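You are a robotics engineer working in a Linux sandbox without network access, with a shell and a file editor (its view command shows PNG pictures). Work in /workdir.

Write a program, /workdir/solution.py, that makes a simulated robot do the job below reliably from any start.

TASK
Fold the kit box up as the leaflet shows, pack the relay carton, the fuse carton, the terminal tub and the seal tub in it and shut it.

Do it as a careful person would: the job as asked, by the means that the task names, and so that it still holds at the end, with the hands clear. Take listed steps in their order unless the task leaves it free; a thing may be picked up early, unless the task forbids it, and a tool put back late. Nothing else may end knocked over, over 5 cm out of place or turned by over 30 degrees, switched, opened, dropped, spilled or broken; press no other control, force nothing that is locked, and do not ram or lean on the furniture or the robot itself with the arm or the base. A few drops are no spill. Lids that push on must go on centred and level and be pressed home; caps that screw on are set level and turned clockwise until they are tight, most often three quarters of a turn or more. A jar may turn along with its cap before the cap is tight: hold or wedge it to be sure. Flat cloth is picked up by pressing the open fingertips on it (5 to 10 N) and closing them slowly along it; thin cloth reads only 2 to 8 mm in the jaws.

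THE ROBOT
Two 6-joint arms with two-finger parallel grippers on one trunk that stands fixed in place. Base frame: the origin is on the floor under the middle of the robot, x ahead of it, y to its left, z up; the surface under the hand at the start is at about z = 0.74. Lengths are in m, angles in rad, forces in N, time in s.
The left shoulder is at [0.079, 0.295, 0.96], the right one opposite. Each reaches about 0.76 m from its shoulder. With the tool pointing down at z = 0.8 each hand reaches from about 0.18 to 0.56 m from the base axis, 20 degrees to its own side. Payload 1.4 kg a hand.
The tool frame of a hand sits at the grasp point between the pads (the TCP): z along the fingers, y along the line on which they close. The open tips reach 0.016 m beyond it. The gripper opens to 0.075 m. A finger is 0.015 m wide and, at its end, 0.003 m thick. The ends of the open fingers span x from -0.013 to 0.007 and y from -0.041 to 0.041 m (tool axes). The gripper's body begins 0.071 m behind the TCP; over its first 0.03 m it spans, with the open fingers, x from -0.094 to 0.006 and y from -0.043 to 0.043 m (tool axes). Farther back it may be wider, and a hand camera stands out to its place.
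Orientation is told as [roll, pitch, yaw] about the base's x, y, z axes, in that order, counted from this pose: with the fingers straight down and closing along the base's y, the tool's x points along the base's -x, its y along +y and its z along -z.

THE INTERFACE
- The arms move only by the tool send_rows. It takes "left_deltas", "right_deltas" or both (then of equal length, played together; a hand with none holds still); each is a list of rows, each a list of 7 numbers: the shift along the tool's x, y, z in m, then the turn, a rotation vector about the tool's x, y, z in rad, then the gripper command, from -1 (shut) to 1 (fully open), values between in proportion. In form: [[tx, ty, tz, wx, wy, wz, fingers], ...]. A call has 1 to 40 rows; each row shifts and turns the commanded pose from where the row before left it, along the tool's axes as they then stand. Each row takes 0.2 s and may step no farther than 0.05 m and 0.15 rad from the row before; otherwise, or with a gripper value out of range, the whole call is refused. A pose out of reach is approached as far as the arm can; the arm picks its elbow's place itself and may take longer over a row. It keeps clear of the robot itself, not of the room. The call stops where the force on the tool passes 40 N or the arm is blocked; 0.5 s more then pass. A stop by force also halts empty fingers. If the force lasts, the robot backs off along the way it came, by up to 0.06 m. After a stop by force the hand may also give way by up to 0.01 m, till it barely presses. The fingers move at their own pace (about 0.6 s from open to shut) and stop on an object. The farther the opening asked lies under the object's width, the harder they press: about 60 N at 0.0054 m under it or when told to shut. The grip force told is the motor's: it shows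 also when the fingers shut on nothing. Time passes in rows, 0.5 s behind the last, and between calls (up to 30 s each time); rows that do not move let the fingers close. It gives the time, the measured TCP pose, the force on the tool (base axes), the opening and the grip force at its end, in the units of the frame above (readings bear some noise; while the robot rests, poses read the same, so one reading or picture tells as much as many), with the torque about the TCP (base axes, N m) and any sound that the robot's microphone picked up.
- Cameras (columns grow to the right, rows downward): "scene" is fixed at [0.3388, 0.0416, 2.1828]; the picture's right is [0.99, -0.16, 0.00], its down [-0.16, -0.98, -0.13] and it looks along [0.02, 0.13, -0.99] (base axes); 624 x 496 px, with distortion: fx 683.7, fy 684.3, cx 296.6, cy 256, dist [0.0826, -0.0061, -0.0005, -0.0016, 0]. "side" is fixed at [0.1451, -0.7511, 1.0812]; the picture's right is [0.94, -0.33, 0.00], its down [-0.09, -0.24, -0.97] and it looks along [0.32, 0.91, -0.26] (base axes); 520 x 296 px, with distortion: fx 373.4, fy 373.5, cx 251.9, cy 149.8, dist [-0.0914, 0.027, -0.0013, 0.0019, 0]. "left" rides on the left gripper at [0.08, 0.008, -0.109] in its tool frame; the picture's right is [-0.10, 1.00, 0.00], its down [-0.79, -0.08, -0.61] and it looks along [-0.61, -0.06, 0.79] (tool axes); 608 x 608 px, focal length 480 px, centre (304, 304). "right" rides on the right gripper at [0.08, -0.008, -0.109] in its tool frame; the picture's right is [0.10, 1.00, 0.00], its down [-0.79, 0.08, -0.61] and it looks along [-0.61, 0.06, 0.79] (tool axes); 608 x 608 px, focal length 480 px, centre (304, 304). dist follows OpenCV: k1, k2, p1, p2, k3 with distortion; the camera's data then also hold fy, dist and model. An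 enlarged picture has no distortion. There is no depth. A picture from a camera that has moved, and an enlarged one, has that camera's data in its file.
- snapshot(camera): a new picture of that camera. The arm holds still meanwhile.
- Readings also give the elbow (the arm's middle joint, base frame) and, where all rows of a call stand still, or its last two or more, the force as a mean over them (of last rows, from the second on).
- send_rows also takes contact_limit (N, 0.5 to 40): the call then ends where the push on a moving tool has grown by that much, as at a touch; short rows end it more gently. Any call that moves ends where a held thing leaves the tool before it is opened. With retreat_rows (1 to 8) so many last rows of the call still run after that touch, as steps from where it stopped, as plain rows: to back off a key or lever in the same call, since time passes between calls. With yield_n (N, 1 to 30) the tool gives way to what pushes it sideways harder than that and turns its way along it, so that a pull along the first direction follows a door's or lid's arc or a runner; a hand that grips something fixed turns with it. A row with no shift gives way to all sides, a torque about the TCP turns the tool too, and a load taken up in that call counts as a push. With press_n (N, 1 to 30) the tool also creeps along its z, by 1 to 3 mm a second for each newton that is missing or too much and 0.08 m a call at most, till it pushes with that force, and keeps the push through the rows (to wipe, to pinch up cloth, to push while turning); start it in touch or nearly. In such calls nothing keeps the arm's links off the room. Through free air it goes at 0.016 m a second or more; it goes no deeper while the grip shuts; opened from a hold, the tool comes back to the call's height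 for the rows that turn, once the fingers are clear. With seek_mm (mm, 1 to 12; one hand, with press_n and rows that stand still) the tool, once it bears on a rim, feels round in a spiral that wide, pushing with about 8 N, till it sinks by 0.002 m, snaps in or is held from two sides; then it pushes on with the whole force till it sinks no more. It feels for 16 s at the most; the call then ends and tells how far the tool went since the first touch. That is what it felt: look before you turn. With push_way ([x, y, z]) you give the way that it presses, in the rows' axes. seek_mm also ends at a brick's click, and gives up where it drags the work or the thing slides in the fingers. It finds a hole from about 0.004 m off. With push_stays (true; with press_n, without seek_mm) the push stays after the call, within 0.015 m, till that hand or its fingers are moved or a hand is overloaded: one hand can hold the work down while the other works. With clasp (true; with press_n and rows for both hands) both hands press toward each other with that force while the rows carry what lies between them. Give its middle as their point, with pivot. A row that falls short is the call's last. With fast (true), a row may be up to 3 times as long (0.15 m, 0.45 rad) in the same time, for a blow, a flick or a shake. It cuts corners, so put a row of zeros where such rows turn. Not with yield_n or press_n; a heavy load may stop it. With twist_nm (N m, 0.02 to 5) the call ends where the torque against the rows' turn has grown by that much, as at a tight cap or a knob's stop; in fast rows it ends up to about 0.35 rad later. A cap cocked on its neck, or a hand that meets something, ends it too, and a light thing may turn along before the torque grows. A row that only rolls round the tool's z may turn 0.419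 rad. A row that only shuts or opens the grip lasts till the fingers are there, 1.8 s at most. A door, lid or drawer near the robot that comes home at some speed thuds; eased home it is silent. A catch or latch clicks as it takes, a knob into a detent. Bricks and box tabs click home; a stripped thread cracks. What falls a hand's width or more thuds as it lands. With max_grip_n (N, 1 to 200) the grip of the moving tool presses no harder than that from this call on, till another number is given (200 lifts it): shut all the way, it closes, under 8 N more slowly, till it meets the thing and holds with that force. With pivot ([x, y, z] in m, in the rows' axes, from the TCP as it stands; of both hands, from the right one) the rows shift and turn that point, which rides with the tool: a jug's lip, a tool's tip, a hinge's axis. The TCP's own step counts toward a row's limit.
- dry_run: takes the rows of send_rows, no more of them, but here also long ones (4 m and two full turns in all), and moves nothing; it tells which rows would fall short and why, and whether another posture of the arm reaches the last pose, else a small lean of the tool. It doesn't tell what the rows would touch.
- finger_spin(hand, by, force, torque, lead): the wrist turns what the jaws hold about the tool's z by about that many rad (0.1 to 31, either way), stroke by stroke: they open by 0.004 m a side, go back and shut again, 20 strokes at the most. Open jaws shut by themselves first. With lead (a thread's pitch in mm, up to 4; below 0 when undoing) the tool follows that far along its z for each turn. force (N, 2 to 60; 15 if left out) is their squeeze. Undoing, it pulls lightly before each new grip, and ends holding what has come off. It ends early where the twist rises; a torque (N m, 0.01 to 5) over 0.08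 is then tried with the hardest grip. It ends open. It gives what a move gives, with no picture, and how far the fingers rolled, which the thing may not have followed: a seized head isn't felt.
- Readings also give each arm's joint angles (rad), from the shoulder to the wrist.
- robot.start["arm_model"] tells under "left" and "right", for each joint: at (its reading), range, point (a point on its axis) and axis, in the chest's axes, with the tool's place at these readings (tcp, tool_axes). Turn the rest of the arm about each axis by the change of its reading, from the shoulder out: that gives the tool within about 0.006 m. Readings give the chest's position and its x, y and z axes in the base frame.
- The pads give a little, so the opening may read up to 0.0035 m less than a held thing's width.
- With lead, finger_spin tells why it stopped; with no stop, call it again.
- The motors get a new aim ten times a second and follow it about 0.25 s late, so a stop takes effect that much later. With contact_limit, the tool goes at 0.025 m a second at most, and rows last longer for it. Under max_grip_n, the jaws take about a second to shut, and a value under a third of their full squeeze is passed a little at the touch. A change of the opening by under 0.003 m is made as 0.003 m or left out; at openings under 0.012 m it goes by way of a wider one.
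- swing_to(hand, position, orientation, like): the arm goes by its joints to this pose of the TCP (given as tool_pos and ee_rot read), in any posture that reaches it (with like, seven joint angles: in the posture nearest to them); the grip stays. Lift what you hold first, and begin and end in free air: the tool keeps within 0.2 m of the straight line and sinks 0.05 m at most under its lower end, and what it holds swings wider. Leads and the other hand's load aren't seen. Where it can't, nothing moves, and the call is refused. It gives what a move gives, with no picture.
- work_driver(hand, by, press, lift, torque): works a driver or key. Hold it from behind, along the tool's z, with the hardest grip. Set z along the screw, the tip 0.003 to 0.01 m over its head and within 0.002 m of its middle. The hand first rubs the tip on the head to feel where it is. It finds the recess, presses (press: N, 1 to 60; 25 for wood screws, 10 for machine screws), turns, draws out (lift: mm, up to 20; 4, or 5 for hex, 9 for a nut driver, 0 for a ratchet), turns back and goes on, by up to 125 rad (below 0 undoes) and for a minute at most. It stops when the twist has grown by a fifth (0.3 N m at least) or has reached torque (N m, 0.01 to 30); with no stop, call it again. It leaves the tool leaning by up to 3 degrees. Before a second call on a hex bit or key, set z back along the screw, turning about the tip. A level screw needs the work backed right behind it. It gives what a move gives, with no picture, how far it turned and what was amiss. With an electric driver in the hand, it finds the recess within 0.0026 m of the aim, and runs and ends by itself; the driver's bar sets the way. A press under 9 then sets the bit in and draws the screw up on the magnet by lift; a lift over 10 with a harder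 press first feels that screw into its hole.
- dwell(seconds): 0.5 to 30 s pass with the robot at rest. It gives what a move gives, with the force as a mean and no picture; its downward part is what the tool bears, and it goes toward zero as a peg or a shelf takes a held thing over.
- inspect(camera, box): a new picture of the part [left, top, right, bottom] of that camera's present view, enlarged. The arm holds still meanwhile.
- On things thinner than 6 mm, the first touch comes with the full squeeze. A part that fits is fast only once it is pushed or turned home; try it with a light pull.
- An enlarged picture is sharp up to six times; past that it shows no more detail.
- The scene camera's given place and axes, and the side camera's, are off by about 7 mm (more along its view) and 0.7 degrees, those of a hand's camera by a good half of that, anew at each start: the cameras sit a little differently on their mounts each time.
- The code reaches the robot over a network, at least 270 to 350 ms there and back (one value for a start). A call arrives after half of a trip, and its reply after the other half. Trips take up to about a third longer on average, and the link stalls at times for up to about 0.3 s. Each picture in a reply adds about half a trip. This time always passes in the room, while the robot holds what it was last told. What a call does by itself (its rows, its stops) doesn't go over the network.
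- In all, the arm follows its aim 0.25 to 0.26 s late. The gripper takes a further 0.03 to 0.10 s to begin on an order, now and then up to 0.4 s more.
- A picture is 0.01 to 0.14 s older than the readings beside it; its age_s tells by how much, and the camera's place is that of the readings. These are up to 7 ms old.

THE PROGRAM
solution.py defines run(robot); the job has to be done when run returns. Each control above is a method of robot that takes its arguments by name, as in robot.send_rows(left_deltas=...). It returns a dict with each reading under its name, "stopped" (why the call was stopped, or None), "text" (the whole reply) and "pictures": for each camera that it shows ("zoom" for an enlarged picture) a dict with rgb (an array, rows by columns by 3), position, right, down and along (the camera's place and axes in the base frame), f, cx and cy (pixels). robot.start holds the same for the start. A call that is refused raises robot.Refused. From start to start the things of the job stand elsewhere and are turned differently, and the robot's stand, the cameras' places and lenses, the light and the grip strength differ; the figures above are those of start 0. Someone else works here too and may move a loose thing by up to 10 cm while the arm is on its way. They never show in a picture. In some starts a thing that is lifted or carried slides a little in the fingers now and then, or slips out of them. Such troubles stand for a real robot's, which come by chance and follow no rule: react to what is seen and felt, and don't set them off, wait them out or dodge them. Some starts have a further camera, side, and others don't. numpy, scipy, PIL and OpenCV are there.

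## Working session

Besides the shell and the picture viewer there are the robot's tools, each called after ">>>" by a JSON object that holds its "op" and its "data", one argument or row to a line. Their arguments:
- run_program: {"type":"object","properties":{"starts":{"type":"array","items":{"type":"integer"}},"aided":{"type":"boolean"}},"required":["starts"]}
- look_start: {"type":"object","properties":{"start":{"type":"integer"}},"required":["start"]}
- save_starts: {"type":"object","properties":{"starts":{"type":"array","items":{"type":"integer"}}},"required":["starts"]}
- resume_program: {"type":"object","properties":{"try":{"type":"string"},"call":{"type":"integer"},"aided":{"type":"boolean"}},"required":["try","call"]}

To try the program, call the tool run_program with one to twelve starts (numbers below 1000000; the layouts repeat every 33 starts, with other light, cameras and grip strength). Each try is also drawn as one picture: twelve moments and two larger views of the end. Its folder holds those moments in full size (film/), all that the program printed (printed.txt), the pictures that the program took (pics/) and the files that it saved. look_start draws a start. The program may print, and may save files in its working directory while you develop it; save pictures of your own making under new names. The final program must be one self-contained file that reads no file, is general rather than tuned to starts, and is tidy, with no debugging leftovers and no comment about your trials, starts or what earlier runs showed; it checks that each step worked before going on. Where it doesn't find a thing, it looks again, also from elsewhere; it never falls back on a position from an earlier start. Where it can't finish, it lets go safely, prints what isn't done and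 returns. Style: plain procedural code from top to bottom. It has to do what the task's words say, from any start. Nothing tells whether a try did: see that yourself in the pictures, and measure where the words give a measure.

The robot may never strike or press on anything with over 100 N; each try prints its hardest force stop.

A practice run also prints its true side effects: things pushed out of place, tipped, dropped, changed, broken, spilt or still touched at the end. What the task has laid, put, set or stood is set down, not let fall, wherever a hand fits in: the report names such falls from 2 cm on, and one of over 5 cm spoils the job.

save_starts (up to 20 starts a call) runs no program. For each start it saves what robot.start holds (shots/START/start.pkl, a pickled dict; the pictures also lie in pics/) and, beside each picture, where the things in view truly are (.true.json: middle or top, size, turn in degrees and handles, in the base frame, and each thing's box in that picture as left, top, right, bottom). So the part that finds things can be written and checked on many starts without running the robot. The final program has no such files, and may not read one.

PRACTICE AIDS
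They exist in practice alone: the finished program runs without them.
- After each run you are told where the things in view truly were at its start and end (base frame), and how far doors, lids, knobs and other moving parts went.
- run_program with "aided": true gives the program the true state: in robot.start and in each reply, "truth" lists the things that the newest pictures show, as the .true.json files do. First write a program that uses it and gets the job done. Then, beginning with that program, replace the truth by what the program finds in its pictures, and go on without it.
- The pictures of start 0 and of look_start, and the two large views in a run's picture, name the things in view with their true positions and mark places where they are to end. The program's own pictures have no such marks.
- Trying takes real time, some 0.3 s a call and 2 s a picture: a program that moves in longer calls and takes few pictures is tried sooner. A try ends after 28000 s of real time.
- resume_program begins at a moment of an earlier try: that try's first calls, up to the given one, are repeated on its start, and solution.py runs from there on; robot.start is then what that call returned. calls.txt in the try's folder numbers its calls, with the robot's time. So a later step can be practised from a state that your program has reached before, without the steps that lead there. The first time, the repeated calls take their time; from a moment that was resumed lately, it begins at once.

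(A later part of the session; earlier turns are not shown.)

```bash
cd /workdir; cat dev/steps.py
```

```text
import core
from core import *


def step(hand, place, stance, width=0, pad=None, force=(0, 0, 0)):
    """A step in the box's axes (mm, degrees, N) as told for the right hand; the left hand's is its mirror image.

    With pad (a bearing), the place is not the middle between the tips but the tip of the finger on that side.
    """
    R = attitude(*stance)
    aside = 0 if pad is None else np.sign(R[:, 1] @ [cos(pad), sin(pad), 0]) * width / 2
    place = np.array(place) - aside * R[:, 1]
    mirror = np.diag([SIGN[hand], 1, 1])
    return Step(at(*mirror @ place, mirror @ R @ np.diag([1, SIGN[hand], 1])), width, rz(S.x[5]) @ mirror @ force)


def wait(seconds):
    note(S.robot.dwell(seconds=seconds))
    core.trace('wait')


def hold_floor(hand, x, y, press=16, stance=(-90, 0, 28), check=True):
    high = max(18, (present(hand).pose[2, 3] - TABLE) / MM)
    follow({hand: [step(hand, (x, y, z), stance) for z in (high, 18)]})
    if check:
        look_before(hand)
    follow({hand: [step(hand, (x, y, 3), stance, force=(0, 0, -f)) for f in (0, press)]}, 0.04)


def lift_hand(hand, z=85):
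    M, width, _ = present(hand)
    follow({hand: [Step(M, width), Step(shifted(M, UP * max(TABLE + z * MM - M[2, 3], 0)), width)]})


def stand_by(hand):
    lift_hand(hand)
    follow({hand: [step(hand, (170, 0, 85), (-90, 0, 15))]})


def edge_point(radius, angle, bite, lean):
    """Distance out and height of a fingertip whose pad bears on the edge of a flap (mm)."""
    slope = min(lean, 90 - angle)
    return (radius * cos(angle) + 1.5 * sin(angle) - bite * sin(slope),
            1.5 + radius * sin(angle) - 1.5 * cos(angle) - bite * cos(slope))


def reached(hand):
    """Where the fingertips are, in the terms of step()."""
    return (inv(box_place()) @ core.tip(hand))[:3, 3] / MM * [SIGN[hand], 1, 1]


def prise_side(hand, grip=13):
    def P(x, z, force=(0, 0, 0)):
        return step(hand, (x, 0, z), (-90, 0, 6), 36, 0, force)
    follow({hand: [P(140, 70), P(137, 9)]})
    look_before(hand)
    follow({hand: [P(135, 0, (0, 0, -4)), P(129, 0, (-grip, 0, -4))]}, 0.03, rest=2)
    for z in range(15, 40, 3):
        follow({hand: [P(129, z, (-grip, 0, 0))]}, 0.02, rest=0)
        if reached(hand)[2] > 22:
            break
    x, _, z = reached(hand) + [18, 0, 0]
    follow({hand: [P(x, z), P(x, 62), P(142, 62), P(142, 9)]}, 0.1)


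def push_side(hand):
    def P(angle, push):
        lean = np.interp(angle, (20, 90, 150), (25, 15, 5))
        out, z = edge_point(43, angle, np.interp(angle, (5, 60, 110), (3, 7, 10)), lean)
        rise = min(lean, 90 - angle)
        return step(hand, (86.5 + out, 0, max(z, 0)), (-90, 0, lean), 36, 0, (-push * cos(rise), 0, push * sin(rise)))
    follow({hand: [step(hand, (x, 0, 0), (-90, 0, 25), 36, 0, (-f, 0, -3)) for x, f in ((139, 0), (129, 7))]}, 0.03, rest=2)
    follow({hand: [P(a, np.interp(a, (20, 45, 70, 120, 135, 150), (8, 4, 3, 3, 5, 9))) for a in range(10, 151, 10)]}, 0.035)
    wait(25)
    back = [P(a, 0) for a in range(135, 65, -15)]
    follow({hand: back + [step(hand, (108, 0, 70), (-90, 0, 15), 36, 0)]}, 0.05)
    expect(hand[0] + 'side', 85, 6)
    expect(hand[0] + 'fe', -6, 8)
    expect(hand[0] + 'be', -6, 8)


def turn_ear(hand, end, last=132):
    """Swing the front (end -1) or back (end 1) ear inward."""
    def P(angle, z=22, push=0):
        c, s = cos(angle), sin(angle)
        stance = (min(90 - angle, 45), 10, 18) if end < 0 else (-90, -40, 20)
        return step(hand, (90 - 36 * s + 6 * c, end * (63.2 + 36 * c + 6 * s), z), stance, force=(-push * c, -push * end * s, 0))
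    follow({hand: [P(-25, 80), P(-25)]})
    look_before(hand)
    follow({hand: [P(angle, push=1) for angle in np.linspace(0, last, 10)]}, 0.04)
    wait(10)
    follow({hand: [P(last - 30), P(last - 60), P(last - 65, 80)]}, 0.06)
    expect(hand[0] + ('fe' if end < 0 else 'be'), 82, 8)


def raise_side(hand):
    hold_floor(OTHER[hand], 34, 0, 20)
    if fold(hand[0] + 'side') < 10:
        prise_side(hand)
    push_side(hand)


def turn_ears(hand):
    """Swing both ears of one side inward, and look at them with the other hand's camera."""
    ears = {1: hand[0] + 'be', -1: hand[0] + 'fe'}
    hold_floor(OTHER[hand], 34, 0)
    for end, name in ears.items():
        if fold(name) < 72:
            turn_ear(hand, end)
    stand_by(hand)
    lift_hand(OTHER[hand])
    follow({OTHER[hand]: [step(OTHER[hand], (70, 0, 100), (-10, -60, 15), 75)]})
    look(OTHER[hand], *ears.values())


def stance2(camera, sideways, back):
    """A stance from a lean to the hand's own side and a lean toward the front of the box."""
    return camera, np.arctan2(-back, sideways) / DEG, np.hypot(sideways, back)


def on_blank(name, place, **folds):
    """A point of a panel (mm, as told on the flat blank) and the panel's axes, in the box's axes, at these folds."""
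    angles = S.x[FOLDS].copy()
    for key, degrees in folds.items():
        angles[NAMES.index(key) - 1] = degrees * DEG
    F = panel_frames(frame(p=(0, 0, CARD / 2)), angles)[NAMES.index(name)]
    return apply(F, np.array(place) * MM) / MM, F[:3, :3]


def posed(hand, place, R, width, force=(0, 0, 0)):
    mirror = np.diag([SIGN[hand], 1, 1])
    return Step(at(*mirror @ place, mirror @ R @ np.diag([1, SIGN[hand], 1])), width, rz(S.x[5]) @ mirror @ force)


def pinch(hand, name, place, bearing, camera, width, back_off=0, force=(0, 0, 0), **folds):
    """A step with the jaws about a panel's faces, the fingers pointing along a bearing of the flat blank."""
    point, axes = on_blank(name, (*place, 0), **folds)
    z = np.array([cos(bearing), sin(bearing), 0])
    x = camera * np.cross(UP, z)
    R = axes @ np.stack([x, np.cross(z, x), z], 1)
    return posed(hand, point - back_off * R[:, 2], R, width, force)


def put_estimate(place):
    S.x[:2], S.x[5] = place[:2, 3], np.arctan2(place[1, 0], place[0, 0])


def shift_box(hand, place):
    """Carry the pinched box to another place."""
    grip = inv(box_place()) @ present(hand).pose
    put_estimate(place)
    follow({hand: [Step(place @ grip, 0)]}, 0.05, 0.3)
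    box_may_have_moved(0.003, 0.02)


def on_wall(hand, z, width):
    return step(hand, (87, 5, z), stance2(-90, 0, 8), width)


def take_wall(hand):
    travel(hand, on_wall(hand, 85, 30), on_wall(hand, 55, 30))
    look_before(hand)
    follow({hand: [on_wall(hand, 22, 30)]}, 0.08)
    set_grip(hand, 0)


def slip_under(hand, beside, under):
    follow({hand: [beside._replace(pose=shifted(beside.pose, UP * 0.08)), beside, under]}, 0.1)


BESIDE_ROLL = stance2(-45, 33, -6)


def raise_front():
    """Tilt the tray by a back ear, lay the flat front panels on a finger of the other hand, and bend them up with that."""
    def on_ear(z, width, tilt=0):
        there, pivot = step('right', (-52, 63.5, z), stance2(0, 28, 0), width), box_place() @ frame(p=(0.0865, 0.0665, 0))
        return there._replace(pose=pivot @ frame(ry(tilt * DEG) @ rx(-0.2 * tilt * DEG)) @ inv(pivot) @ there.pose)

    def under(front=0, out=0, push=0):
        R, width = rx(-0.4 * front * DEG) @ attitude(*stance2(-90, 63, 2)), np.interp(front, (0, 50), (42, 70))
        point, _ = on_blank('inner', (60 + out, -151, -1.5 - np.interp(front, (0, 75), (11, 27))), front=front, top=0, inner=0)
        point[2] = max(point[2], 5)
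        return posed('left', point + np.sign(R[2, 1]) * R[:, 1] * width / 2, R, width, push * np.array([-0.3, sin(front), cos(front)]))
    travel('right', on_ear(85, 30), on_ear(58, 30))
    look_before('right')
    follow({'right': [on_ear(18, 30)]}, 0.08)
    set_grip('right', 0)
    follow({'right': [on_ear(20, 0, 9)]}, 0.05)
    slip_under('left', under(out=48), under())
    settle(['left'], 0.003, 2)
    follow({'right': [on_ear(18, 0, 4)]}, 0.05)
    set_grip('right', 26)
    follow({'right': [on_ear(62, 26, 4)]})
    hold_floor('right', 16, 8, 22, BESIDE_ROLL, False)
    follow({'left': [under(a, 0, f) for a, f in ((12, 4), (25, 4.5), (40, 3.5), (55, 3), (75, 3))]}, 0.05)
    wait(5)
    follow({'left': [under(55), under(35), under(26), under(26, 56)]}, 0.06)
    expect('front', 33, 10)
    follow({'left': [step('left', (110, -140, 70), stance2(-10, 25, 10), 30)]})
    look('left', 'front')


def roll_point(front, top, inner, bite, lean):
    """Where a fingertip bears on the outside of the inner wall near its edge, and the slope of that contact."""
    angles = np.cumsum([front, top, inner])
    slope = min(lean, 90 - angles[2])
    y = -66.5 - cos(angles) @ [43, 6.9, 39.8] - 1.5 * sin(angles[2]) + bite * sin(slope)
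    z = 1.5 + sin(angles) @ [43, 6.9, 39.8] - 1.5 * cos(angles[2]) - bite * cos(slope)
    return y, z, slope


def work(hand, goal, way, most, lag):
    """Go to a step, pushing harder and harder one way while the fingertips lag (mm). Gives whether they get there."""
    way = rz(S.x[5]) @ way
    for extra in range(0, most + 1, 2):
        follow({hand: [goal._replace(force=goal.force + extra * way)]}, 0.04, rest=2)
        if (goal.pose - tip(hand))[:3, 3] @ way < lag * MM:
            return True
    return False


ROLL = [  # front, top, inner, lean, opening, push
    (28, 7, 6, 25, 0, 4), (42, 7, 6, 25, 0, 3), (58, 6, 5, 22, 0, 2.5), (75, 6, 5, 18, 14, 2.5), (90, 8, 7, 12, 24, 3),
    (92, 18, 14, 8, 32, 7), (92, 32, 12, 6, 36, 6), (92, 48, 10, 6, 42, 5), (92, 68, 9, 10, 46, 5), (91, 85, 12, 14, 46, 8)]
FOLD_DOWN = [  # height of the outer fingertip, opening, lean, downward push
    (35, 39, 14, 6), (28, 39, 8, 8), (24, 37, 3, 6), (20, 31, 0, 4), (17, 24, 0, 2), (17, 18, 0, 0)]


def roll_front(hand):
    """Push the front wall upright and on over its top, till the inner wall lies level over the tray."""
    def P(front, top, inner, lean, width=0, push=0, off=0, x=29):
        y, z, slope = roll_point(*np.maximum([front, top, inner], [fold('front'), fold('top'), fold('inner')]), 13, lean - 10)
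        return step(hand, (x, y - 3 * max(cos(slope), 0) - off, max(z, 3)), stance2(0, 30 - 0.5 * lean, lean), width, 90,
                    (0, push * cos(slope), push * sin(slope)))
    beside = P(0, 0, 0, 20, off=22, x=150)
    follow({hand: [beside._replace(pose=shifted(beside.pose, UP * 0.03)), P(0, 0, 0, 22, off=22, x=90), P(0, 0, 0, 25, off=18)]})
    look_before(hand)
    if fold('front') < 15:
        raise Lost()
    follow({hand: [P(0, 0, 0, 25)] + [P(*row) for row in ROLL[:6] if row[0] > fold('front')]}, 0.04)
    if not work(hand, P(*ROLL[6]), [0, 1, 0], 6, 10):
        return False
    follow({hand: [P(*row) for row in ROLL[7:]]}, 0.04)
    return work(hand, P(*ROLL[-1]), -UP, 6, 6) and reached(hand)[1] > -72


def on_front(hand, z, width, lean=0, down=0, back=0, y=-68):
    """The outer finger on the outside of the front wall."""
    return step(hand, (30, y, z), stance2(0, 30 - 0.5 * max(lean, 0), lean), width, -90, (0, back, -down))


def straddle_front(hand):
    """Stand a front wall that is curled already upright with the outer finger, the inner one over the inner wall."""
    def P(front, off=0, up=0, push=0):
        point, _ = on_blank('front', (30, -100, -1.5), front=front)
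        return on_front(hand, point[2] + up, 48, 28, back=push, y=point[1] - off)
    follow({hand: [P(fold('front'), 20, 60), P(fold('front'), 20)]})
    follow({hand: [P(front, push=2.5) for front in np.linspace(fold('front'), 90, 4)]}, 0.04)
    return True


def fold_down(hand):
    """Press the inner wall down into the tray with the inner finger, while the outer one backs the front wall."""
    return all(work(hand, on_front(hand, z, width, lean, down, 3), -UP, 16, 5) for z, width, lean, down in FOLD_DOWN)


def lock_front(hand):
    """Squeeze the inner wall to the front wall, then ease the grip while the other hand presses the tabs home."""
    def about(z, back, width=0):
        return step(hand, (30, -60 - (z > 20) * 3, z), stance2(0, 30, back), width)

    def on_top(z, push=0):
        return step(other, (52, -62, z), stance2(-80, 36, 0), force=(0, 0, -push))
    other = OTHER[hand]
    for k in range(3):
        set_grip(hand, 0, max_grip_n=200)
        for back in (3, 6, 9, 12):
            follow({hand: [about(17, back)]}, 0.03, 0.2, rest=2)
            if S.now[hand + '_gripper_width'] < 0.0115:
                break
        if S.now[hand + '_gripper_width'] < 0.006:
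            break
        follow({hand: [about(17, 0)]}, 0.03, 0.2)
        if k == 0:
            follow({other: [step(other, (x, 14, z), BESIDE_ROLL) for x, z in ((33, 3), (56, 60))] + [on_top(62), on_top(56)]}, 0.1)
            settle([other], 0.0015, 2)
        for squeeze in (16, 10, 6):
            follow({other: [on_top(47), on_top(47, 6)]}, 0.03)
            follow({hand: [about(17, 0)]}, rest=4, max_grip_n=squeeze)
            follow({other: [on_top(46, 20)]}, rest=5)
            if 'click' in S.heard:
                break
        follow({other: [on_top(47), on_top(57)]})
        if 'click' in S.heard:
            break
        set_grip(hand, 20)
    if S.width[other] == 0 and reached(other)[2] > 30:
        follow({other: [step(other, (90, -62, 85), stance2(-80, 36, 0))]})
    return 'click' in S.heard


def fold_front(hand='left'):
    S.heard = ''
    hold_floor(OTHER[hand], 33, 14, 20, BESIDE_ROLL)
    folds = {'front': 45}
    if (straddle_front if fold('top') + fold('inner') > 85 else roll_front)(hand):
        folds = {'front': 52, 'top': 54, 'inner': max(fold('inner'), 4)}
        if fold_down(hand):
            folds = {'front': 90, 'top': 84, 'inner': 95} if lock_front(hand) else {'front': 52, 'top': 52, 'inner': 56}
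    M, width, _ = present(hand)
    follow({hand: [Step(M, width), Step(M, max(width, 36)), Step(shifted(M, rz(S.x[5]) @ [0, -0.015, 0.05]), max(width, 36))]},
           0.06, max_grip_n=200)
    for name, degrees in folds.items():
        expect(name, degrees, 2 if 'click' in S.heard else 6)
    for name in ('rside', 'lside', 'rfe', 'lfe') * ('click' in S.heard):
        expect(name, 90, 1.5)


def raise_lid(place):
    def under(back=0, lid=0, out=0, push=0):
        angle = back + lid
        point, _ = on_blank('lid', (96 + out, np.interp(angle, (30, 90), (168, 196)), -1.5), back=back, lid=lid)
        point += [0, 7 * sin(angle), -18 * max(cos(angle), 0)]
        point[2] = max(point[2], 2)
        return step('right', point, stance2(-90, 52, 12), 0, force=(0, -push * sin(angle), push * cos(angle)))
    take_wall('left')
    follow({'left': [on_wall('left', 57, 0)]}, 0.05)
    shift_box('left', place)
    slip_under('right', under(out=45), under())
    follow({'left': [on_wall('left', 26, 0)]}, 0.05)
    set_grip('left', 30)
    follow({'left': [on_wall('left', 70, 30)]})
    hold_floor('left', 32, -12, 18, stance2(20, 26, 14), False)
    follow({'right': [under(b, 5, 0, f) for b, f in ((10, 3), (20, 3), (35, 2), (50, 1.5), (65, 1.5), (80, 1.5), (92, 2))]}, 0.05)
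    follow({'right': [under(91, a, 0, f) for a, f in ((15, 4), (28, 4), (40, 3))]}, 0.05)
    wait(10)
    follow({'right': [under(b, a) for b, a in ((75, 30), (60, 24), (45, 15))] + [under(42, 12, 45)]}, 0.06)
    expect('back', 48, 6)
    expect('lid', 20, 6)


def sloped(slope):
    """The folds of back wall and lid when the lid is drawn from its rest to this slope."""
    extra = slope - fold('back') - fold('lid')
    return {'back': fold('back') + 0.6 * extra, 'lid': fold('lid') + 0.4 * extra}


def take_lid(hand, name, place, bearing, upright=86):
    """Put the open jaws about a panel of the leaning lid, draw the lid upright with them and shut them."""
    def P(slope, width, back_off=0):
        there, held = (pinch(hand, name, place, bearing, 1, width, **sloped(s), **{name: 0}).pose for s in (slope, upright))
        R = rz(-SIGN[hand] * 0.45 * (upright - slope) * DEG) @ held[:3, :3]
        return Step(frame(R, there[:3, 3] - back_off * MM * R[:, 2]), width)
    leaning = fold('back') + fold('lid')
    follow({hand: [P(leaning - 2, 60, 55)]})
    look_before(hand)
    follow({hand: [P(leaning - 2, 60), P((leaning + upright) / 2, 44), P(upright, 16)]}, 0.07)
    set_grip(hand, 0)


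def on_wing(hand, wing, width=0, back_off=0):
    return pinch(hand, 'rwing', (100, 176), 204, 1, width, back_off, **sloped(86), rwing=wing)


def on_flap(hand, width=0, back_off=0, flap=0, slope=86, place=(52, 220), bearing=215):
    return pinch(hand, 'flap', place, bearing, 1, width, back_off, **sloped(slope), flap=flap)


def astride(hand, x, front, width, push=0):
    """The jaws astride the upright lid's side edge, the front pad this far before the lid."""
    middle, _ = on_blank('lid', (x, 164, front - width / 2), **sloped(86))
    there = posed(hand, middle, np.eye(3), width, (-push, 0, 0))
    return there._replace(pose=frame(on_wing(hand, 0).pose[:3, :3], there.pose[:3, 3]))


def fold_wing(hand, last=113):
    """Twist a wing inward, then slide the jaws over the lid's edge, so that they lay it over against the lid."""
    follow({hand: [on_wing(hand, 0, 40, 45), on_wing(hand, 0, 40), on_wing(hand, 0, 14)]}, 0.08)
    set_grip(hand, 0)
    follow({hand: [on_wing(hand, a) for a in np.linspace(0, last, 9)]}, 0.05, 0.4, rest=15)
    follow({hand: [on_wing(hand, a) for a in (96, 80, 64)]}, 0.05, 0.4)
    set_grip(hand, 24)
    follow({hand: [on_wing(hand, 64, 24, 36), on_wing(hand, 34, 30, 38), astride(hand, 130, 22, 38), astride(hand, 104, 22, 38)]}, 0.08)
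    settle([hand], 0.0015, 3)
    follow({hand: [astride(hand, 92, 22, 38), astride(hand, 79, 22, 38, 1.5)]}, 0.03)
    follow({hand: [astride(hand, 70, 22, 30, 2), astride(hand, 52, 22, 26, 2), astride(hand, 52, 13.5, 15)]}, 0.03)
    wait(5)
    follow({hand: [astride(hand, 52, 38, 42), astride(hand, 100, 38, 56), astride(hand, 132, 38, 56)]}, 0.05)
    expect(hand[0] + 'wing', 93, 6)


def hand_over_flap(hand, back_off, **grasp):
    follow({hand: [on_flap(hand, 30, back_off, **grasp), on_flap(hand, 30, 0, **grasp), on_flap(hand, 14, 0, **grasp)]}, 0.08)
    set_grip(hand, 0)
    set_grip(OTHER[hand], 30)
    follow({OTHER[hand]: [on_flap(OTHER[hand], 30, 70)]}, 0.08)


def fold_flap(hand, last=120):
    def P(flap, slope, width=0, back_off=0):
        return on_flap(hand, width, back_off, flap, slope, (50, 257), 229)
    follow({hand: [P(a, np.interp(a, (0, 20, 120), (86, 80, 41))) for a in np.linspace(0, last, 12)]}, 0.05, 0.4)
    wait(8)
    follow({hand: [P(last * 0.8, 54), P(last * 0.58, 64)]}, 0.05, 0.4)
    set_grip(hand, 18)
    follow({hand: [P(last * 0.58, 64, 18, 50)]}, 0.06)
    expect('flap', 0.58 * last, 8)
    expect('back', 41, 6)
    expect('lid', 20, 6)


def fold_wings_and_flap():
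    hold_floor('left', 32, -12, 18, stance2(20, 26, 14))
    take_lid('right', 'flap', (52, 220), 215)
    lift_hand('left')
    follow({'left': [step('left', (170, 0, 100), (-60, 0, 40))]})
    fold_wing('left')
    hand_over_flap('left', 62)
    fold_wing('right')
    hand_over_flap('right', 38, place=(50, 257), bearing=229)
    follow({'left': [step('left', (170, 0, 120), (-20, 0, 40))]})
    hold_floor('left', 36, -12, 18, stance2(20, 27, 14), False)
    fold_flap('right')


def on_lid(hand, back, lid, push=0, x=60, along=75, clear=0):
    slope = back + lid
    point, axes = on_blank('lid', (x, 109.8 + along, -1.5 - clear - np.interp(slope, (100, 180), (7, 2))), back=back, lid=lid)
    return step(hand, point, stance2(-90, np.interp(slope, (100, 180), (52, 35)), 12), force=push * axes[:, 2])


def on_corner(hand, gape, flap, wider=0, above=0, push=0):
    """The open jaws astride the fold between lid and flap, one fingertip on each."""
    folds = {'back': 90, 'lid': 90 - gape, 'flap': flap}
    upper, _ = on_blank('lid', (20, 208, -1.5), **folds)
    lower, axes = on_blank('flap', (20, 254, -1.5), **folds)
    across = upper - lower
    return step(hand, (upper + lower) / 2 + UP * above, stance2(0, 18, np.arctan2(across[2], across[1]) / DEG),
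                np.linalg.norm(across) + wider, force=push * axes[:, 2] - 1.2 * UP * (above == 0))


def shut_lid():
    def wall(z, width, y=-63, back=0):
        return step('left', (45, y, z), stance2(0, 12, back), width)

    def behind(x, y, z, push=0):
        return step('right', (x, y, z), stance2(-72, 46, -7), force=(0, -push, 0))

    def pressing(gape, width, lean, push=0):
        point, _ = on_blank('lid', (20, 208, -1.5), back=90, lid=90 - gape)
        return step('left', point, stance2(0, 18, lean), width, 90, (0, 0, -push))
    back, lid = fold('back'), fold('lid')
    follow({'left': [wall(85, 34), wall(60, 34)],
            'right': [on_lid('right', back, lid, x=140, clear=15), on_lid('right', back, lid, clear=15)]}, 0.1)
    look_before('left')
    follow({'left': [wall(32, 34)]}, 0.06)
    set_grip('left', 0)
    follow({'right': [on_lid('right', b, a, f) for b, a, f in ((back, lid, 0), (60, 22, 0.5), (75, 25, 0.8), (86, 27, 1))]}, 0.05)
    set_grip('left', 30)
    follow({'left': [wall(56, 30, back=15), wall(60, 30, -115, 15)]}, 0.1)
    follow({'right': [on_lid('right', 90, a, 2.2) for a in (36, 47, 59)]}, 0.05)
    settle(['right'], 0.003, 3)
    follow({'left': [wall(125, 40, -115, 10), on_corner('left', 32, 70, 6, 25), on_corner('left', 32, 70, 6, 4)]}, 0.1)
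    follow({'left': [on_corner('left', 26, 70, 4)]}, 0.04)
    follow({'right': [on_lid('right', 90, 58, clear=15), behind(70, 92, 75), behind(40, 92, 14), behind(-8, 88, 10)]}, 0.1)
    follow({'right': [behind(-8, 75, 10)]}, 0.03)
    tuck = (25, 80, 1.2), (25, 90, 2.7), (25, 100, 4.2), (24, 108, 5.2), (17, 108, 5.2), (11, 104, 4.5)
    follow({'left': [on_corner('left', gape, flap, push=f) for gape, flap, f in tuck],
            'right': [behind(-8, 75, 10, max(f - 2, 0)) for _, _, f in tuck]}, 0.02)
    follow({'left': [pressing(10, 35, 20, 2), pressing(6, 32, 10, 3), pressing(0, 31, 0, 4), pressing(0, 31, 0, 6)],
            'right': [behind(-8, 75, 10)]}, 0.03)
    wait(10)
    follow({'left': [pressing(0, 31, 0), pressing(25, 31, 0)], 'right': [behind(-8, 88, 10), behind(60, 92, 60)]}, 0.03)
```

```bash
cd /workdir; cat dev/items.py; cat dev/moves.py
```

```text
import core
from core import *
from steps import *

# ---------------------------------------------------------------- the things to pack

Item = collections.namedtuple('Item', 'size round hue spot')
Sighting = collections.namedtuple('Sighting', 'centre yaw size misfit')
ITEMS = {  # size (mm); hue as a range of bearings and a least distance from the bench's; place in the box (mm)
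    'relay carton': Item((46, 34, 30), False, (90, 140, 0.33), (-40, 24)),
    'fuse carton': Item((55, 32, 20), False, (-90, -53, 0.6), (-38, -21)),
    'terminal tub': Item((40, 40, 26), True, (-165, -120, 0.42), (46, 22)),
    'seal tub': Item((36, 36, 22), True, (-53, -12, 0.85), (20, -21)),
}
BEARINGS = np.stack([cos(np.arange(0, 360, 10)), sin(np.arange(0, 360, 10))], 1)


def item_points(name, centre, yaw, size):
    """Points on the edges of a thing that lies with this length, width and height."""
    if ITEMS[name].round:
        points = np.array([(*b, z) for b in BEARINGS for z in (-1, 1)])
        points = points if size == ITEMS[name].size else points[:, [0, 2, 1]]
    else:
        points = np.array([(x, y, z) for x in (-1, -0.5, 0, 0.5, 1) for y in (-1, 0, 1) for z in (-1, 1)])
    return points * size * MM / 2 @ rz(yaw).T + centre


def fit_item(name, picture, C, pixels, floor):
    """Fit a thing's outline, upright or toppled, to the hull of these pixels."""
    seen = (pixels @ BEARINGS.T).max(0) + 0.5
    middle = (pixels.max(0) + pixels.min(0)) / 2
    ray = C[:3, :3] @ np.r_[(middle - [picture['cx'], picture['cy']]) / picture['f'], 1]
    length, width, height = ITEMS[name].size
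    best = Sighting(None, 0, None, np.inf)
    for size in dict.fromkeys([(length, width, height), (length, height, width), (width, height, length)]):
        z = floor + size[2] * MM / 2
        start = C[:3, 3] + ray * (z - C[2, 3]) / ray[2]
        scale = (start - C[:3, 3]) @ C[:3, 2] / picture['f'] / MM

        def miss(v):
            outline = project(picture, C, item_points(name, [v[0], v[1], z], v[2], size))
            return ((outline @ BEARINGS.T).max(0) - seen) * scale - 0.6
        for yaw in np.arange(0, 180, 45) * DEG if size[0] != size[1] else [0]:
            v = np.r_[start[:2], yaw]
            for soft in (8, 4, 2, 1, 1, 1):
                r = miss(v)
                J = np.stack([(miss(v + d) - r) / d.sum() for d in np.diag([1e-4, 1e-4, 1e-2])], 1)
                weight = 1 / (1 + (np.maximum(r, 0) / max(soft, scale)) ** 2)
                v -= np.linalg.solve((J.T * weight) @ J + np.diag([1, 1, 50]), (J.T * weight) @ r)
            misfit = np.sqrt(np.mean(np.minimum(miss(v), 6) ** 2)) + (0 if size[2] == height else 1.2 + 0.5 * scale)
            if misfit < best.misfit:
                best = Sighting(np.r_[v[:2], z], v[2], size, misfit)
    return best


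def sight_item(name, camera, picture, worst=3.0):
    """Where the picture shows a thing on the bench or in the box, or None."""
    _, red, blue, light = hues(camera, picture)
    C = camera_pose(camera, picture, S.x)
    low, high, least = ITEMS[name].hue
    bearing, strength = np.arctan2(blue + 0.18, red + 0.25) / DEG, np.hypot(blue + 0.18, red + 0.25)
    mask = ((bearing > low) & (bearing < high) & (strength > least) & (light > 0.08)).astype(np.uint8)
    pixel = picture['f'] * MM / (C[2, 3] - TABLE)
    if pixel > 1:
        mask = cv2.morphologyEx(mask, cv2.MORPH_OPEN, np.ones((3, 3)))
    ground = (bench_mask(red, blue, light) | card_mask(red, blue, light))
    count, labels = cv2.connectedComponents(cv2.dilate(mask, np.ones((int(12 * pixel) | 1,) * 2)))
    areas = np.bincount(labels[mask > 0], minlength=count)
    best = None
    for k in np.argsort(-areas)[:5]:
        if areas[k] > 40 * pixel ** 2:
            pixels = cv2.convexHull(np.argwhere((labels == k) & (mask > 0))[:, ::-1].astype(np.int32))[:, 0]
            around = (pixels.max(0) + pixels.min(0)) / 2 + 0.9 * np.ptp(pixels, axis=0).max() * BEARINGS
            found = fit_item(name, picture, C, pixels.astype(float), TABLE + 0.001)
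            if found.misfit < worst and sample(ground * 1.0, around).mean() > 0.3 and np.hypot(*found.centre[:2]) < 0.95:
                best, worst = found, found.misfit
    return best


def sightings(name):
    """Look for a thing where it was last seen, then all over the bench: from above, then with the hands' cameras."""
    def from_hand(point):
        hand = 'left' if point[1] > 0 else 'right'
        found = sight_item(name, hand, look_out(hand, np.array(point)))
        withdraw(hand)
        return found
    side = -np.sign(ITEMS[name].spot[0])
    if name in S.items:
        yield sight_item(name, 'scene', take_close(S.items[name].centre, 0.15))
        yield from_hand(S.items[name].centre)
    for y in (0.3, 0, -0.3):
        yield sight_item(name, 'scene', take_close((0.43, side * y, TABLE), 0.3))
    for x, y in ((0.28, 0.34), (0.42, 0.44), (0.44, 0.18), (0.28, 0.12)):
        yield from_hand((x, side * y, TABLE))
        yield from_hand((x, -side * y, TABLE))


def find_item(name):
    found = next(filter(None, sightings(name)), None)
    core.report(name, found)  #dev
    if not found:
        raise Unfinished('the %s is nowhere to be seen' % name)
    S.items[name] = found
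    return found


def obstacles(but):
    """Points on the box and on the other things."""
    F = panel_frames(box_pose(), S.x[FOLDS])[RIM_PANEL]
    rim = np.einsum('nij,nj->ni', F[:, :3, :3], RIM_POINT) + F[:, :3, 3]
    things = [item_points(name, *seen[:3]) for name, seen in S.items.items() if name != but]
    return cKDTree(np.vstack([rim[rim[:, 2] > TABLE + 0.008], *things, [9, 0, 0]]))


Grasp = collections.namedtuple('Grasp', 'hand turn tilt roll')


def on_item(grasp, centre, yaw, width, height=0.0):
    """The jaws about a thing that lies here; the hand is turned from its length, then leant along and across the pads."""
    R = attitude(yaw / DEG + grasp.turn) @ ry(-grasp.tilt * DEG) @ rx(grasp.roll * DEG)
    tcp = np.r_[centre[:2], TABLE + 0.02 + height - 0.016 * (1 - cos(grasp.tilt))]
    return Step(frame(R, tcp + 0.016 * R[:, 2]), width)


def awkwardness(grasp, centre, yaw, width, near):
    """A cost for the arm's limits and for what the hand would come close to."""
    low, high = (on_item(grasp, centre, yaw, width, h).pose for h in (0, 0.06))
    room = min(joint_room(grasp.hand, low), joint_room(grasp.hand, high))
    if room < 0.08:
        return np.inf
    points = hand_points(low, width)
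    gap = min(near.query(points, distance_upper_bound=0.02)[0].min(), room_gap(points) - 0.015, 0.02)
    return 200 * max(0.35 - room, 0) + 0.2 * ((0.02 - gap) / MM) ** 2 if gap > -0.005 else np.inf


def choose_grasp(name, hands, most_tilt):
    centre, yaw, size, _ = S.items[name]
    near, best = obstacles(name), (np.inf, None)
    turns = range(0, 360, 30) if size[0] == size[1] else (0, 180)
    options = [(abs(tilt) + 3 * abs(roll) + 25 * hands.index(hand), Grasp(hand, turn, tilt, roll))
               for hand in hands for turn in turns for tilt in range(-40, 41, 8) for roll in (0, -8, 8, -16, 16)
               if -most_tilt / 2 <= tilt <= most_tilt]
    for cost, grasp in sorted(options):
        if cost < best[0]:
            best = min(best, (cost + awkwardness(grasp, centre, yaw, size[1] + 24, near), grasp), key=lambda b: b[0])
    return best[1]


def holding(hand, size):
    return abs(S.now[hand + '_gripper_width'] / MM - size[1]) < 6


def pick(name, grasp):
    """Take a thing up gently. Gives whether the hand has it."""
    hand = grasp.hand
    centre, yaw, size, _ = S.items[name]
    travel(hand, on_item(grasp, centre, yaw, 75, 0.06))
    found = sight_item(name, hand, take(hand))
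    core.report(name, found)  #dev
    if not found or np.linalg.norm(found.centre - centre) > 0.025 or found.size != size:
        return False
    centre, yaw = found.centre, yaw + wrap(2 * (found.yaw - yaw)) / 2 * (size[0] != size[1])
    S.items[name] = found._replace(yaw=yaw)
    if min(joint_room(hand, on_item(grasp, centre, yaw, 0, h).pose) for h in (0, 0.04)) < -0.1:
        return False
    follow({hand: [on_item(grasp, centre, yaw, size[1] + 24, h) for h in (0.04, 0)]}, 0.06)
    settle([hand], 0.002, 2)
    set_grip(hand, 0, max_grip_n=8)
    wait(0.5)
    follow({hand: [on_item(grasp, centre, yaw, 0, 0.02)]}, 0.06)
    return holding(hand, size)


def put(name, grasp, centre, yaw, floor):
    """Set the held thing down and draw the hand up from it."""
    hand, size = grasp.hand, S.items[name].size
    follow({hand: [on_item(grasp, centre, yaw, 0, floor + h) for h in (0.012, 0)]}, 0.04, rest=2)
    wide = S.now[hand + '_gripper_width'] / MM + 9
    set_grip(hand, wide, max_grip_n=200)
    follow({hand: [on_item(grasp, centre, yaw, wide, 0.07)]}, 0.06)
    S.items[name] = Sighting(np.r_[centre[:2], TABLE + floor + size[2] * MM / 2], yaw, size, 0)


def own_hand(name):
    return 'left' if ITEMS[name].spot[0] < 0 else 'right'


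def in_the_way(points, places):
    """Whether a thing at these points would meet the box or the hands that work on it at any of these places."""
    x, y = np.array([apply(inv(B), points)[..., :2].T / MM for B in places]).swapaxes(0, 1)
    return ((abs(x) < 225) & (y > -225) & (y < 335) | (abs(x - 200) < 100) & (abs(y - 200) < 95)).any(0)


def parking_spot(name, grasp, places, spots):
    """The nearest of these spots that is within easy reach and out of the way, with the turn of the thing there."""
    hand, (centre, _, size, _), near = grasp.hand, S.items[name], obstacles(name)
    spots = spots[(spots[:, 0] > S.edge + 0.05) & (stand_gaps(spots) > 0.08)]
    spots = spots[~in_the_way(spots + [0, SIGN[hand] * 0.015, 0], places) & (near.query(spots)[0] > 0.06)]
    spread = np.linalg.norm(spots - SHOULDER[hand] * [1, 1, 0] - TABLE * UP, axis=1)
    for spot in spots[np.argsort(abs(spread - 0.35) + 0.4 * np.linalg.norm(spots - centre, axis=1))][:60]:
        turned = np.arctan2(*(SHOULDER[hand] - spot)[1::-1]) - grasp.turn * DEG
        if awkwardness(grasp, spot, turned, size[1] + 9, near) < 30:
            return spot, turned
    return None


def set_aside(name, places):
    """Set a thing on a free spot of the bench, within easy reach and clear of these places of the box."""
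    grasp = choose_grasp(name, [own_hand(name), OTHER[own_hand(name)]], 40)
    if not grasp:
        raise Unfinished('the %s is out of reach' % name)
    hand, (centre, yaw, size, _), near = grasp.hand, S.items[name], obstacles(name)
    level = grasp._replace(roll=0)
    parking = parking_spot(name, level, places, free_spots('scene', take('scene')))
    for y in (0.38, 0.5):
        parking = parking or parking_spot(name, level, places, free_spots(hand, look_out(hand, [0.4, -SIGN[hand] * y, TABLE])))
    if not parking:
        raise Unfinished('there is no room for the %s' % name)
    spot, turned = parking
    core.trace('aside %s %s to %s' % (name, grasp, spot))  #dev
    if pick(name, grasp):
        crowded = near.query(np.linspace(centre, spot, 30))[0].min() < 0.045
        height = 0.045 if crowded else 0.02
        travel(hand, on_item(grasp, *S.items[name][:2], 0, height), on_item(level, spot, turned, 0, height), speed=0.12)
        if holding(hand, size):
            put(name, level, spot, turned, 0)
    set_grip(hand, 60, max_grip_n=200) if S.width[hand] == 0 else None
    withdraw(hand)


def make_room(places):
    """Set aside the things that are in the way at these places of the box."""
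    withdraw(*HANDS)
    for _ in range(12):
        blocking = [name for name in ITEMS if in_the_way(find_item(name).centre, places)]
        if not blocking:
            return
        set_aside(min(blocking, key=lambda n: np.linalg.norm(S.items[n].centre - SHOULDER[own_hand(n)])), places)
    raise Unfinished('the bench could not be cleared')


def packed(name):
    x, y, _ = apply(inv(box_place()), S.items[name].centre) / MM
    return abs(x) < 70 and abs(y) < 48


def pack(name):
    hand = own_hand(name)
    grasp = choose_grasp(name, [hand], 16)
    core.trace(str(grasp))  #dev
    if not grasp:
        return set_aside(name, [box_place()])
    size = S.items[name].size
    if pick(name, grasp):
        level = grasp._replace(roll=0)
        yaw = S.x[5] + ((180 if hand == 'left' else 0) - grasp.turn) * DEG
        beside, spot = (at(*p, 0, np.eye(3))[:3, 3] for p in ((SIGN[hand] * 150, 0), ITEMS[name].spot))
        travel(hand, on_item(grasp, *S.items[name][:2], 0, 0.045), on_item(level, beside, yaw, 0, 0.045),
               on_item(level, beside, yaw, 0, 0.055), on_item(level, spot, yaw, 0, 0.055), speed=0.12)
        if holding(hand, size) and look(hand):
            put(name, level, at(*ITEMS[name].spot, 0, np.eye(3))[:3, 3], yaw, CARD)
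        elif holding(hand, size):
            follow({hand: [on_item(level, beside, yaw, 0, 0.055)]})
            put(name, level, beside, yaw, 0)
    set_grip(hand, 60, max_grip_n=200) if S.width[hand] == 0 else None
    withdraw(hand)
import core
from core import *
from steps import *
from items import *

# ---------------------------------------------------------------- bringing the box where the arms can work on it

VIEWS = [  # place of the fingertips (mm) and stance from which a hand's camera looks at the blank
    ((60, 30, 130), (-60, -30, 15)), ((60, 40, 90), (-100, 0, 25)), ((60, 10, 110), (-10, -90, 10)),
    ((100, 20, 50), (-80, 0, 35)), ((40, 60, 60), (-50, -60, 15))]
PLACES = {  # for each part of the job, places for the box (x, y, yaw), from the one that the arms reach best
    'sides': [(0.437, -0.025, -92), (0.435, -0.04, -94), (0.4, -0.07, -98), (0.385, -0.12, -101), (0.33, -0.2, -110)],
    'front': [(0.437, -0.025, -92), (0.435, -0.04, -94), (0.435, -0.11, -95), (0.43, -0.17, -99)],
    'lid': [(0.385, 0, -92), (0.37, -0.06, -95), (0.34, -0.12, -95), (0.32, -0.18, -95)],
    'wings': [(0.385, 0, -92), (0.37, -0.04, -95), (0.33, -0.06, -90), (0.3, -0.1, -90)],
}
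BLANK = RIM_POINT[::5]
TAKEN_UP = {  # points that the box and the hands reach on the leaflet's side
    'sides': np.vstack([BLANK, [-0.17, 0.18, 0.085]]), 'front': BLANK, 'lid': BLANK,
    'wings': np.array([(x, 0.135, 0.05) for x in np.linspace(-0.34, 0.1, 20)])}
MIDDLE = frame(p=(0, 0.055, 0))
GRIPS = [  # two points of the blank's edge (mm) with their outward bearings, and the force that squeezes them
    (((129.3, 45), 0), ((-129.3, 45), 180), 6), (((129.3, 50), 0), ((-129.3, -25), 180), 6),
    (((129.3, -25), 0), ((-129.3, 50), 180), 6), (((0, 267.3), 90), ((0, -156.2), -90), 5),
    (((50, 267.3), 90), ((-48, -159.2), -90), 5), (((-50, 267.3), 90), ((48, -159.2), -90), 5)]


def calibrate(hand, count):
    """Look at the flat blank from several sides, to learn where the hand and its camera truly are."""
    middle = box_place() @ MIDDLE
    upright = place_of(min(middle[0, 3] - 0.055, 0.43), np.clip(middle[1, 3], -0.2, 0.2), -90)
    seen = 0
    for k, (place, stance) in enumerate(VIEWS * 2):
        M = upright @ inv(box_place()) @ step(hand, place, stance).pose
        while joint_room(hand, M) < 0.25 and np.linalg.norm((M[:3, 3] - SHOULDER[hand])[:2]) > 0.33:
            M = shifted(M, 0.01 * unit((SHOULDER[hand] - M[:3, 3]) * [1, 1, 0]))
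        while stand_gaps(hand_points(M, 75)).min() < 0.05:
            M = shifted(M, [-0.01, 0, 0])
        if joint_room(hand, M) < 0.1 or room_gap(hand_points(M, 75)) < 0.03:
            continue
        travel(hand, Step(M, 75), speed=0.22)
        if not S.calibrated[hand]:
            absorb_fingertips(hand, take(hand))
        if look(hand):
            seen, S.calibrated[hand] = seen + 1, S.calibrated[hand] or seen > 0
        elif k % 2:
            withdraw(hand)
            locate()
        if seen == count:
            return withdraw(hand)
    raise Unfinished("the %s hand's camera could not make out the blank" % hand)


def locate(*doubtful):
    """Find the box from above, and read these folds afresh; if it has been moved, search the bench for it."""
    box_may_have_moved(0.006, 0.04)
    if look('scene', *doubtful):
        return
    withdraw(*HANDS)
    for turn in (30, 60, 180):
        search_box(turn)
        if look('scene', *doubtful):
            return
    raise Unfinished('the box could not be made out')


def outline_gap(B):
    """How far the flat blank would be from the leaflet's stand at this place."""
    return stand_gaps(apply(B, BLANK)).min()


def best_place(part):
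    """The place for a part of the job that the arms reach best, on the bench and clear of the leaflet."""
    for A, B in zip(PLACES[part], PLACES[part][1:]):
        for x, y, yaw in np.linspace(A, B, 8):
            x = max(x, S.edge + (0.07 if part == 'wings' else 0.075))
            if part in ('sides', 'front') and x > 0.42 and 0.142 < x - S.edge < 0.178:
                x = S.edge + (0.142 if S.edge > 0.278 else 0.178)
            place = place_of(x, y, yaw)
            if stand_gaps(apply(place, TAKEN_UP[part])).min() > 0.018:
                return place
    return place


def is_at(place, far=0.012, angle=4):
    return all(np.less(apart(box_place(), place), (far, angle * DEG)))


def way_to(place):
    """Places by which the flat blank gets to a place, giving way to the leaflet's stand as it turns."""
    A, B = box_place() @ MIDDLE, place @ MIDDLE
    far, angle = apart(A, B)
    way = []
    for s in np.linspace(0, 1, int(max(far / 0.015, angle / 0.1)) + 2):
        M = between(A, B, s) @ inv(MIDDLE)
        while 0 < s < 1 and outline_gap(M) < min(0.015, outline_gap(box_place())):
            M = shifted(M, S.stand[:3, :3] @ [-0.002, -0.003, 0])
        way.append(M)
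    return way


def on_edge(edge, tilt, out=0, z=0, force=(0, 0, 0)):
    """The outer finger's pad at a point of the blank's edge, the hand leant by tilt along that edge."""
    (x, y), bearing = edge
    along = min((bearing - 90, bearing + 90), key=lambda b: cos(b + S.x[5] / DEG))
    outward, aside = (np.array([cos(b), sin(b), 0]) for b in (bearing, along))
    lean = 8 * outward + tilt * aside
    stance = along, np.arctan2(lean[1], lean[0]) / DEG, np.linalg.norm(lean)
    return step('right', np.array([x, y, z + 6 * sin(abs(tilt))]) + out * outward, stance, 36, bearing, force)


def longest_hold(hand, edge, way):
    """For how many places of a way a hand can keep its pad on this edge, and with what tilt."""
    best = 0, 0
    for tilt in (0, 14, 28):
        held = inv(box_place()) @ on_edge(edge, tilt).pose
        fits = [joint_room(hand, shifted(B @ held, 0.03 * UP)) > 0.15 and room_gap(hand_points(B @ held, 36)) > 0.02 for B in way]
        count = (fits + [False]).index(False) * (apply(box_place(), [*np.array(edge[0]) * MM, 0])[0] > S.edge + 0.02)
        best = max(best, (count, tilt), key=lambda b: b[0])
    return best


def carry_blank(way):
    """Squeeze the flat blank between a finger of each hand and carry it along a way as far as they can."""
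    best = (1,)
    for one, other, squeeze in GRIPS:
        for edges in ({'left': one, 'right': other}, {'left': other, 'right': one}):
            holds = {hand: longest_hold(hand, edges[hand], way) for hand in HANDS}
            best = max(best, (min(hold[0] for hold in holds.values()), edges, holds, squeeze), key=lambda b: b[0])
    if len(best) == 1:
        raise Unfinished('the blank could not be brought within reach')
    count, edges, holds, squeeze = best
    core.trace('carry %d of %d %s %s' % (count, len(way), edges, holds))  #dev

    def both(*steps):
        paths = {}
        for hand in HANDS:
            inward = unit(np.r_[np.subtract(edges[OTHER[hand]][0], edges[hand][0]), 0])
            paths[hand] = [on_edge(edges[hand], holds[hand][1], out, z, push * inward - down * UP) for out, z, push, down in steps]
        return paths
    for hand in HANDS:
        travel(hand, *both((10, 55, 0, 0), (10, 30, 0, 0))[hand])
        look_before(hand)
    follow(both((9, 8, 0, 0), (7, 0, 0, 4)), 0.05)
    follow(both((0, 0, squeeze, 3)), 0.02, rest=2)
    follow(both((0, 0, squeeze, 0), (0, 10, squeeze, 0)), 0.03)
    paths = {hand: [] for hand in HANDS}
    for B in way[1:count]:
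        put_estimate(B)
        for hand, path in both((0, 10, squeeze, 0)).items():
            paths[hand] += path
    follow(paths, 0.05, 0.25)
    settle(HANDS, 0.004, 2)
    follow(both((0, 1, squeeze, 0), (0, 1, 0, 0), (10, 2, 0, 0)), 0.04)
    follow(both((12, 45, 0, 0)))
    box_may_have_moved(0.01, 0.06)


def lay_out():
    """Bring the flat blank to its place for folding, with the other things out of the way."""
    for _ in range(9):
        places = [best_place(part) for part in PLACES]
        way = way_to(places[0])
        make_room(way + places)
        locate()
        if is_at(places[0]):
            return
        try:
            carry_blank(way_to(places[0]))
        except Lost:
            pass
        withdraw(*HANDS)
        locate()
    raise Unfinished('the blank could not be brought within reach')


def move_by_wall(place):
    """Pinch a side wall and draw the box to a place."""
    hand = 'right' if min(S.x[1], place[1, 3]) < -0.03 else 'left'
    take_wall(hand)
    follow({hand: [on_wall(hand, 30, 0)]}, 0.05)
    shift_box(hand, place)
    follow({hand: [on_wall(hand, 23, 0)]}, 0.05)
    set_grip(hand, 30)
    follow({hand: [on_wall(hand, 85, 30)]})
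```

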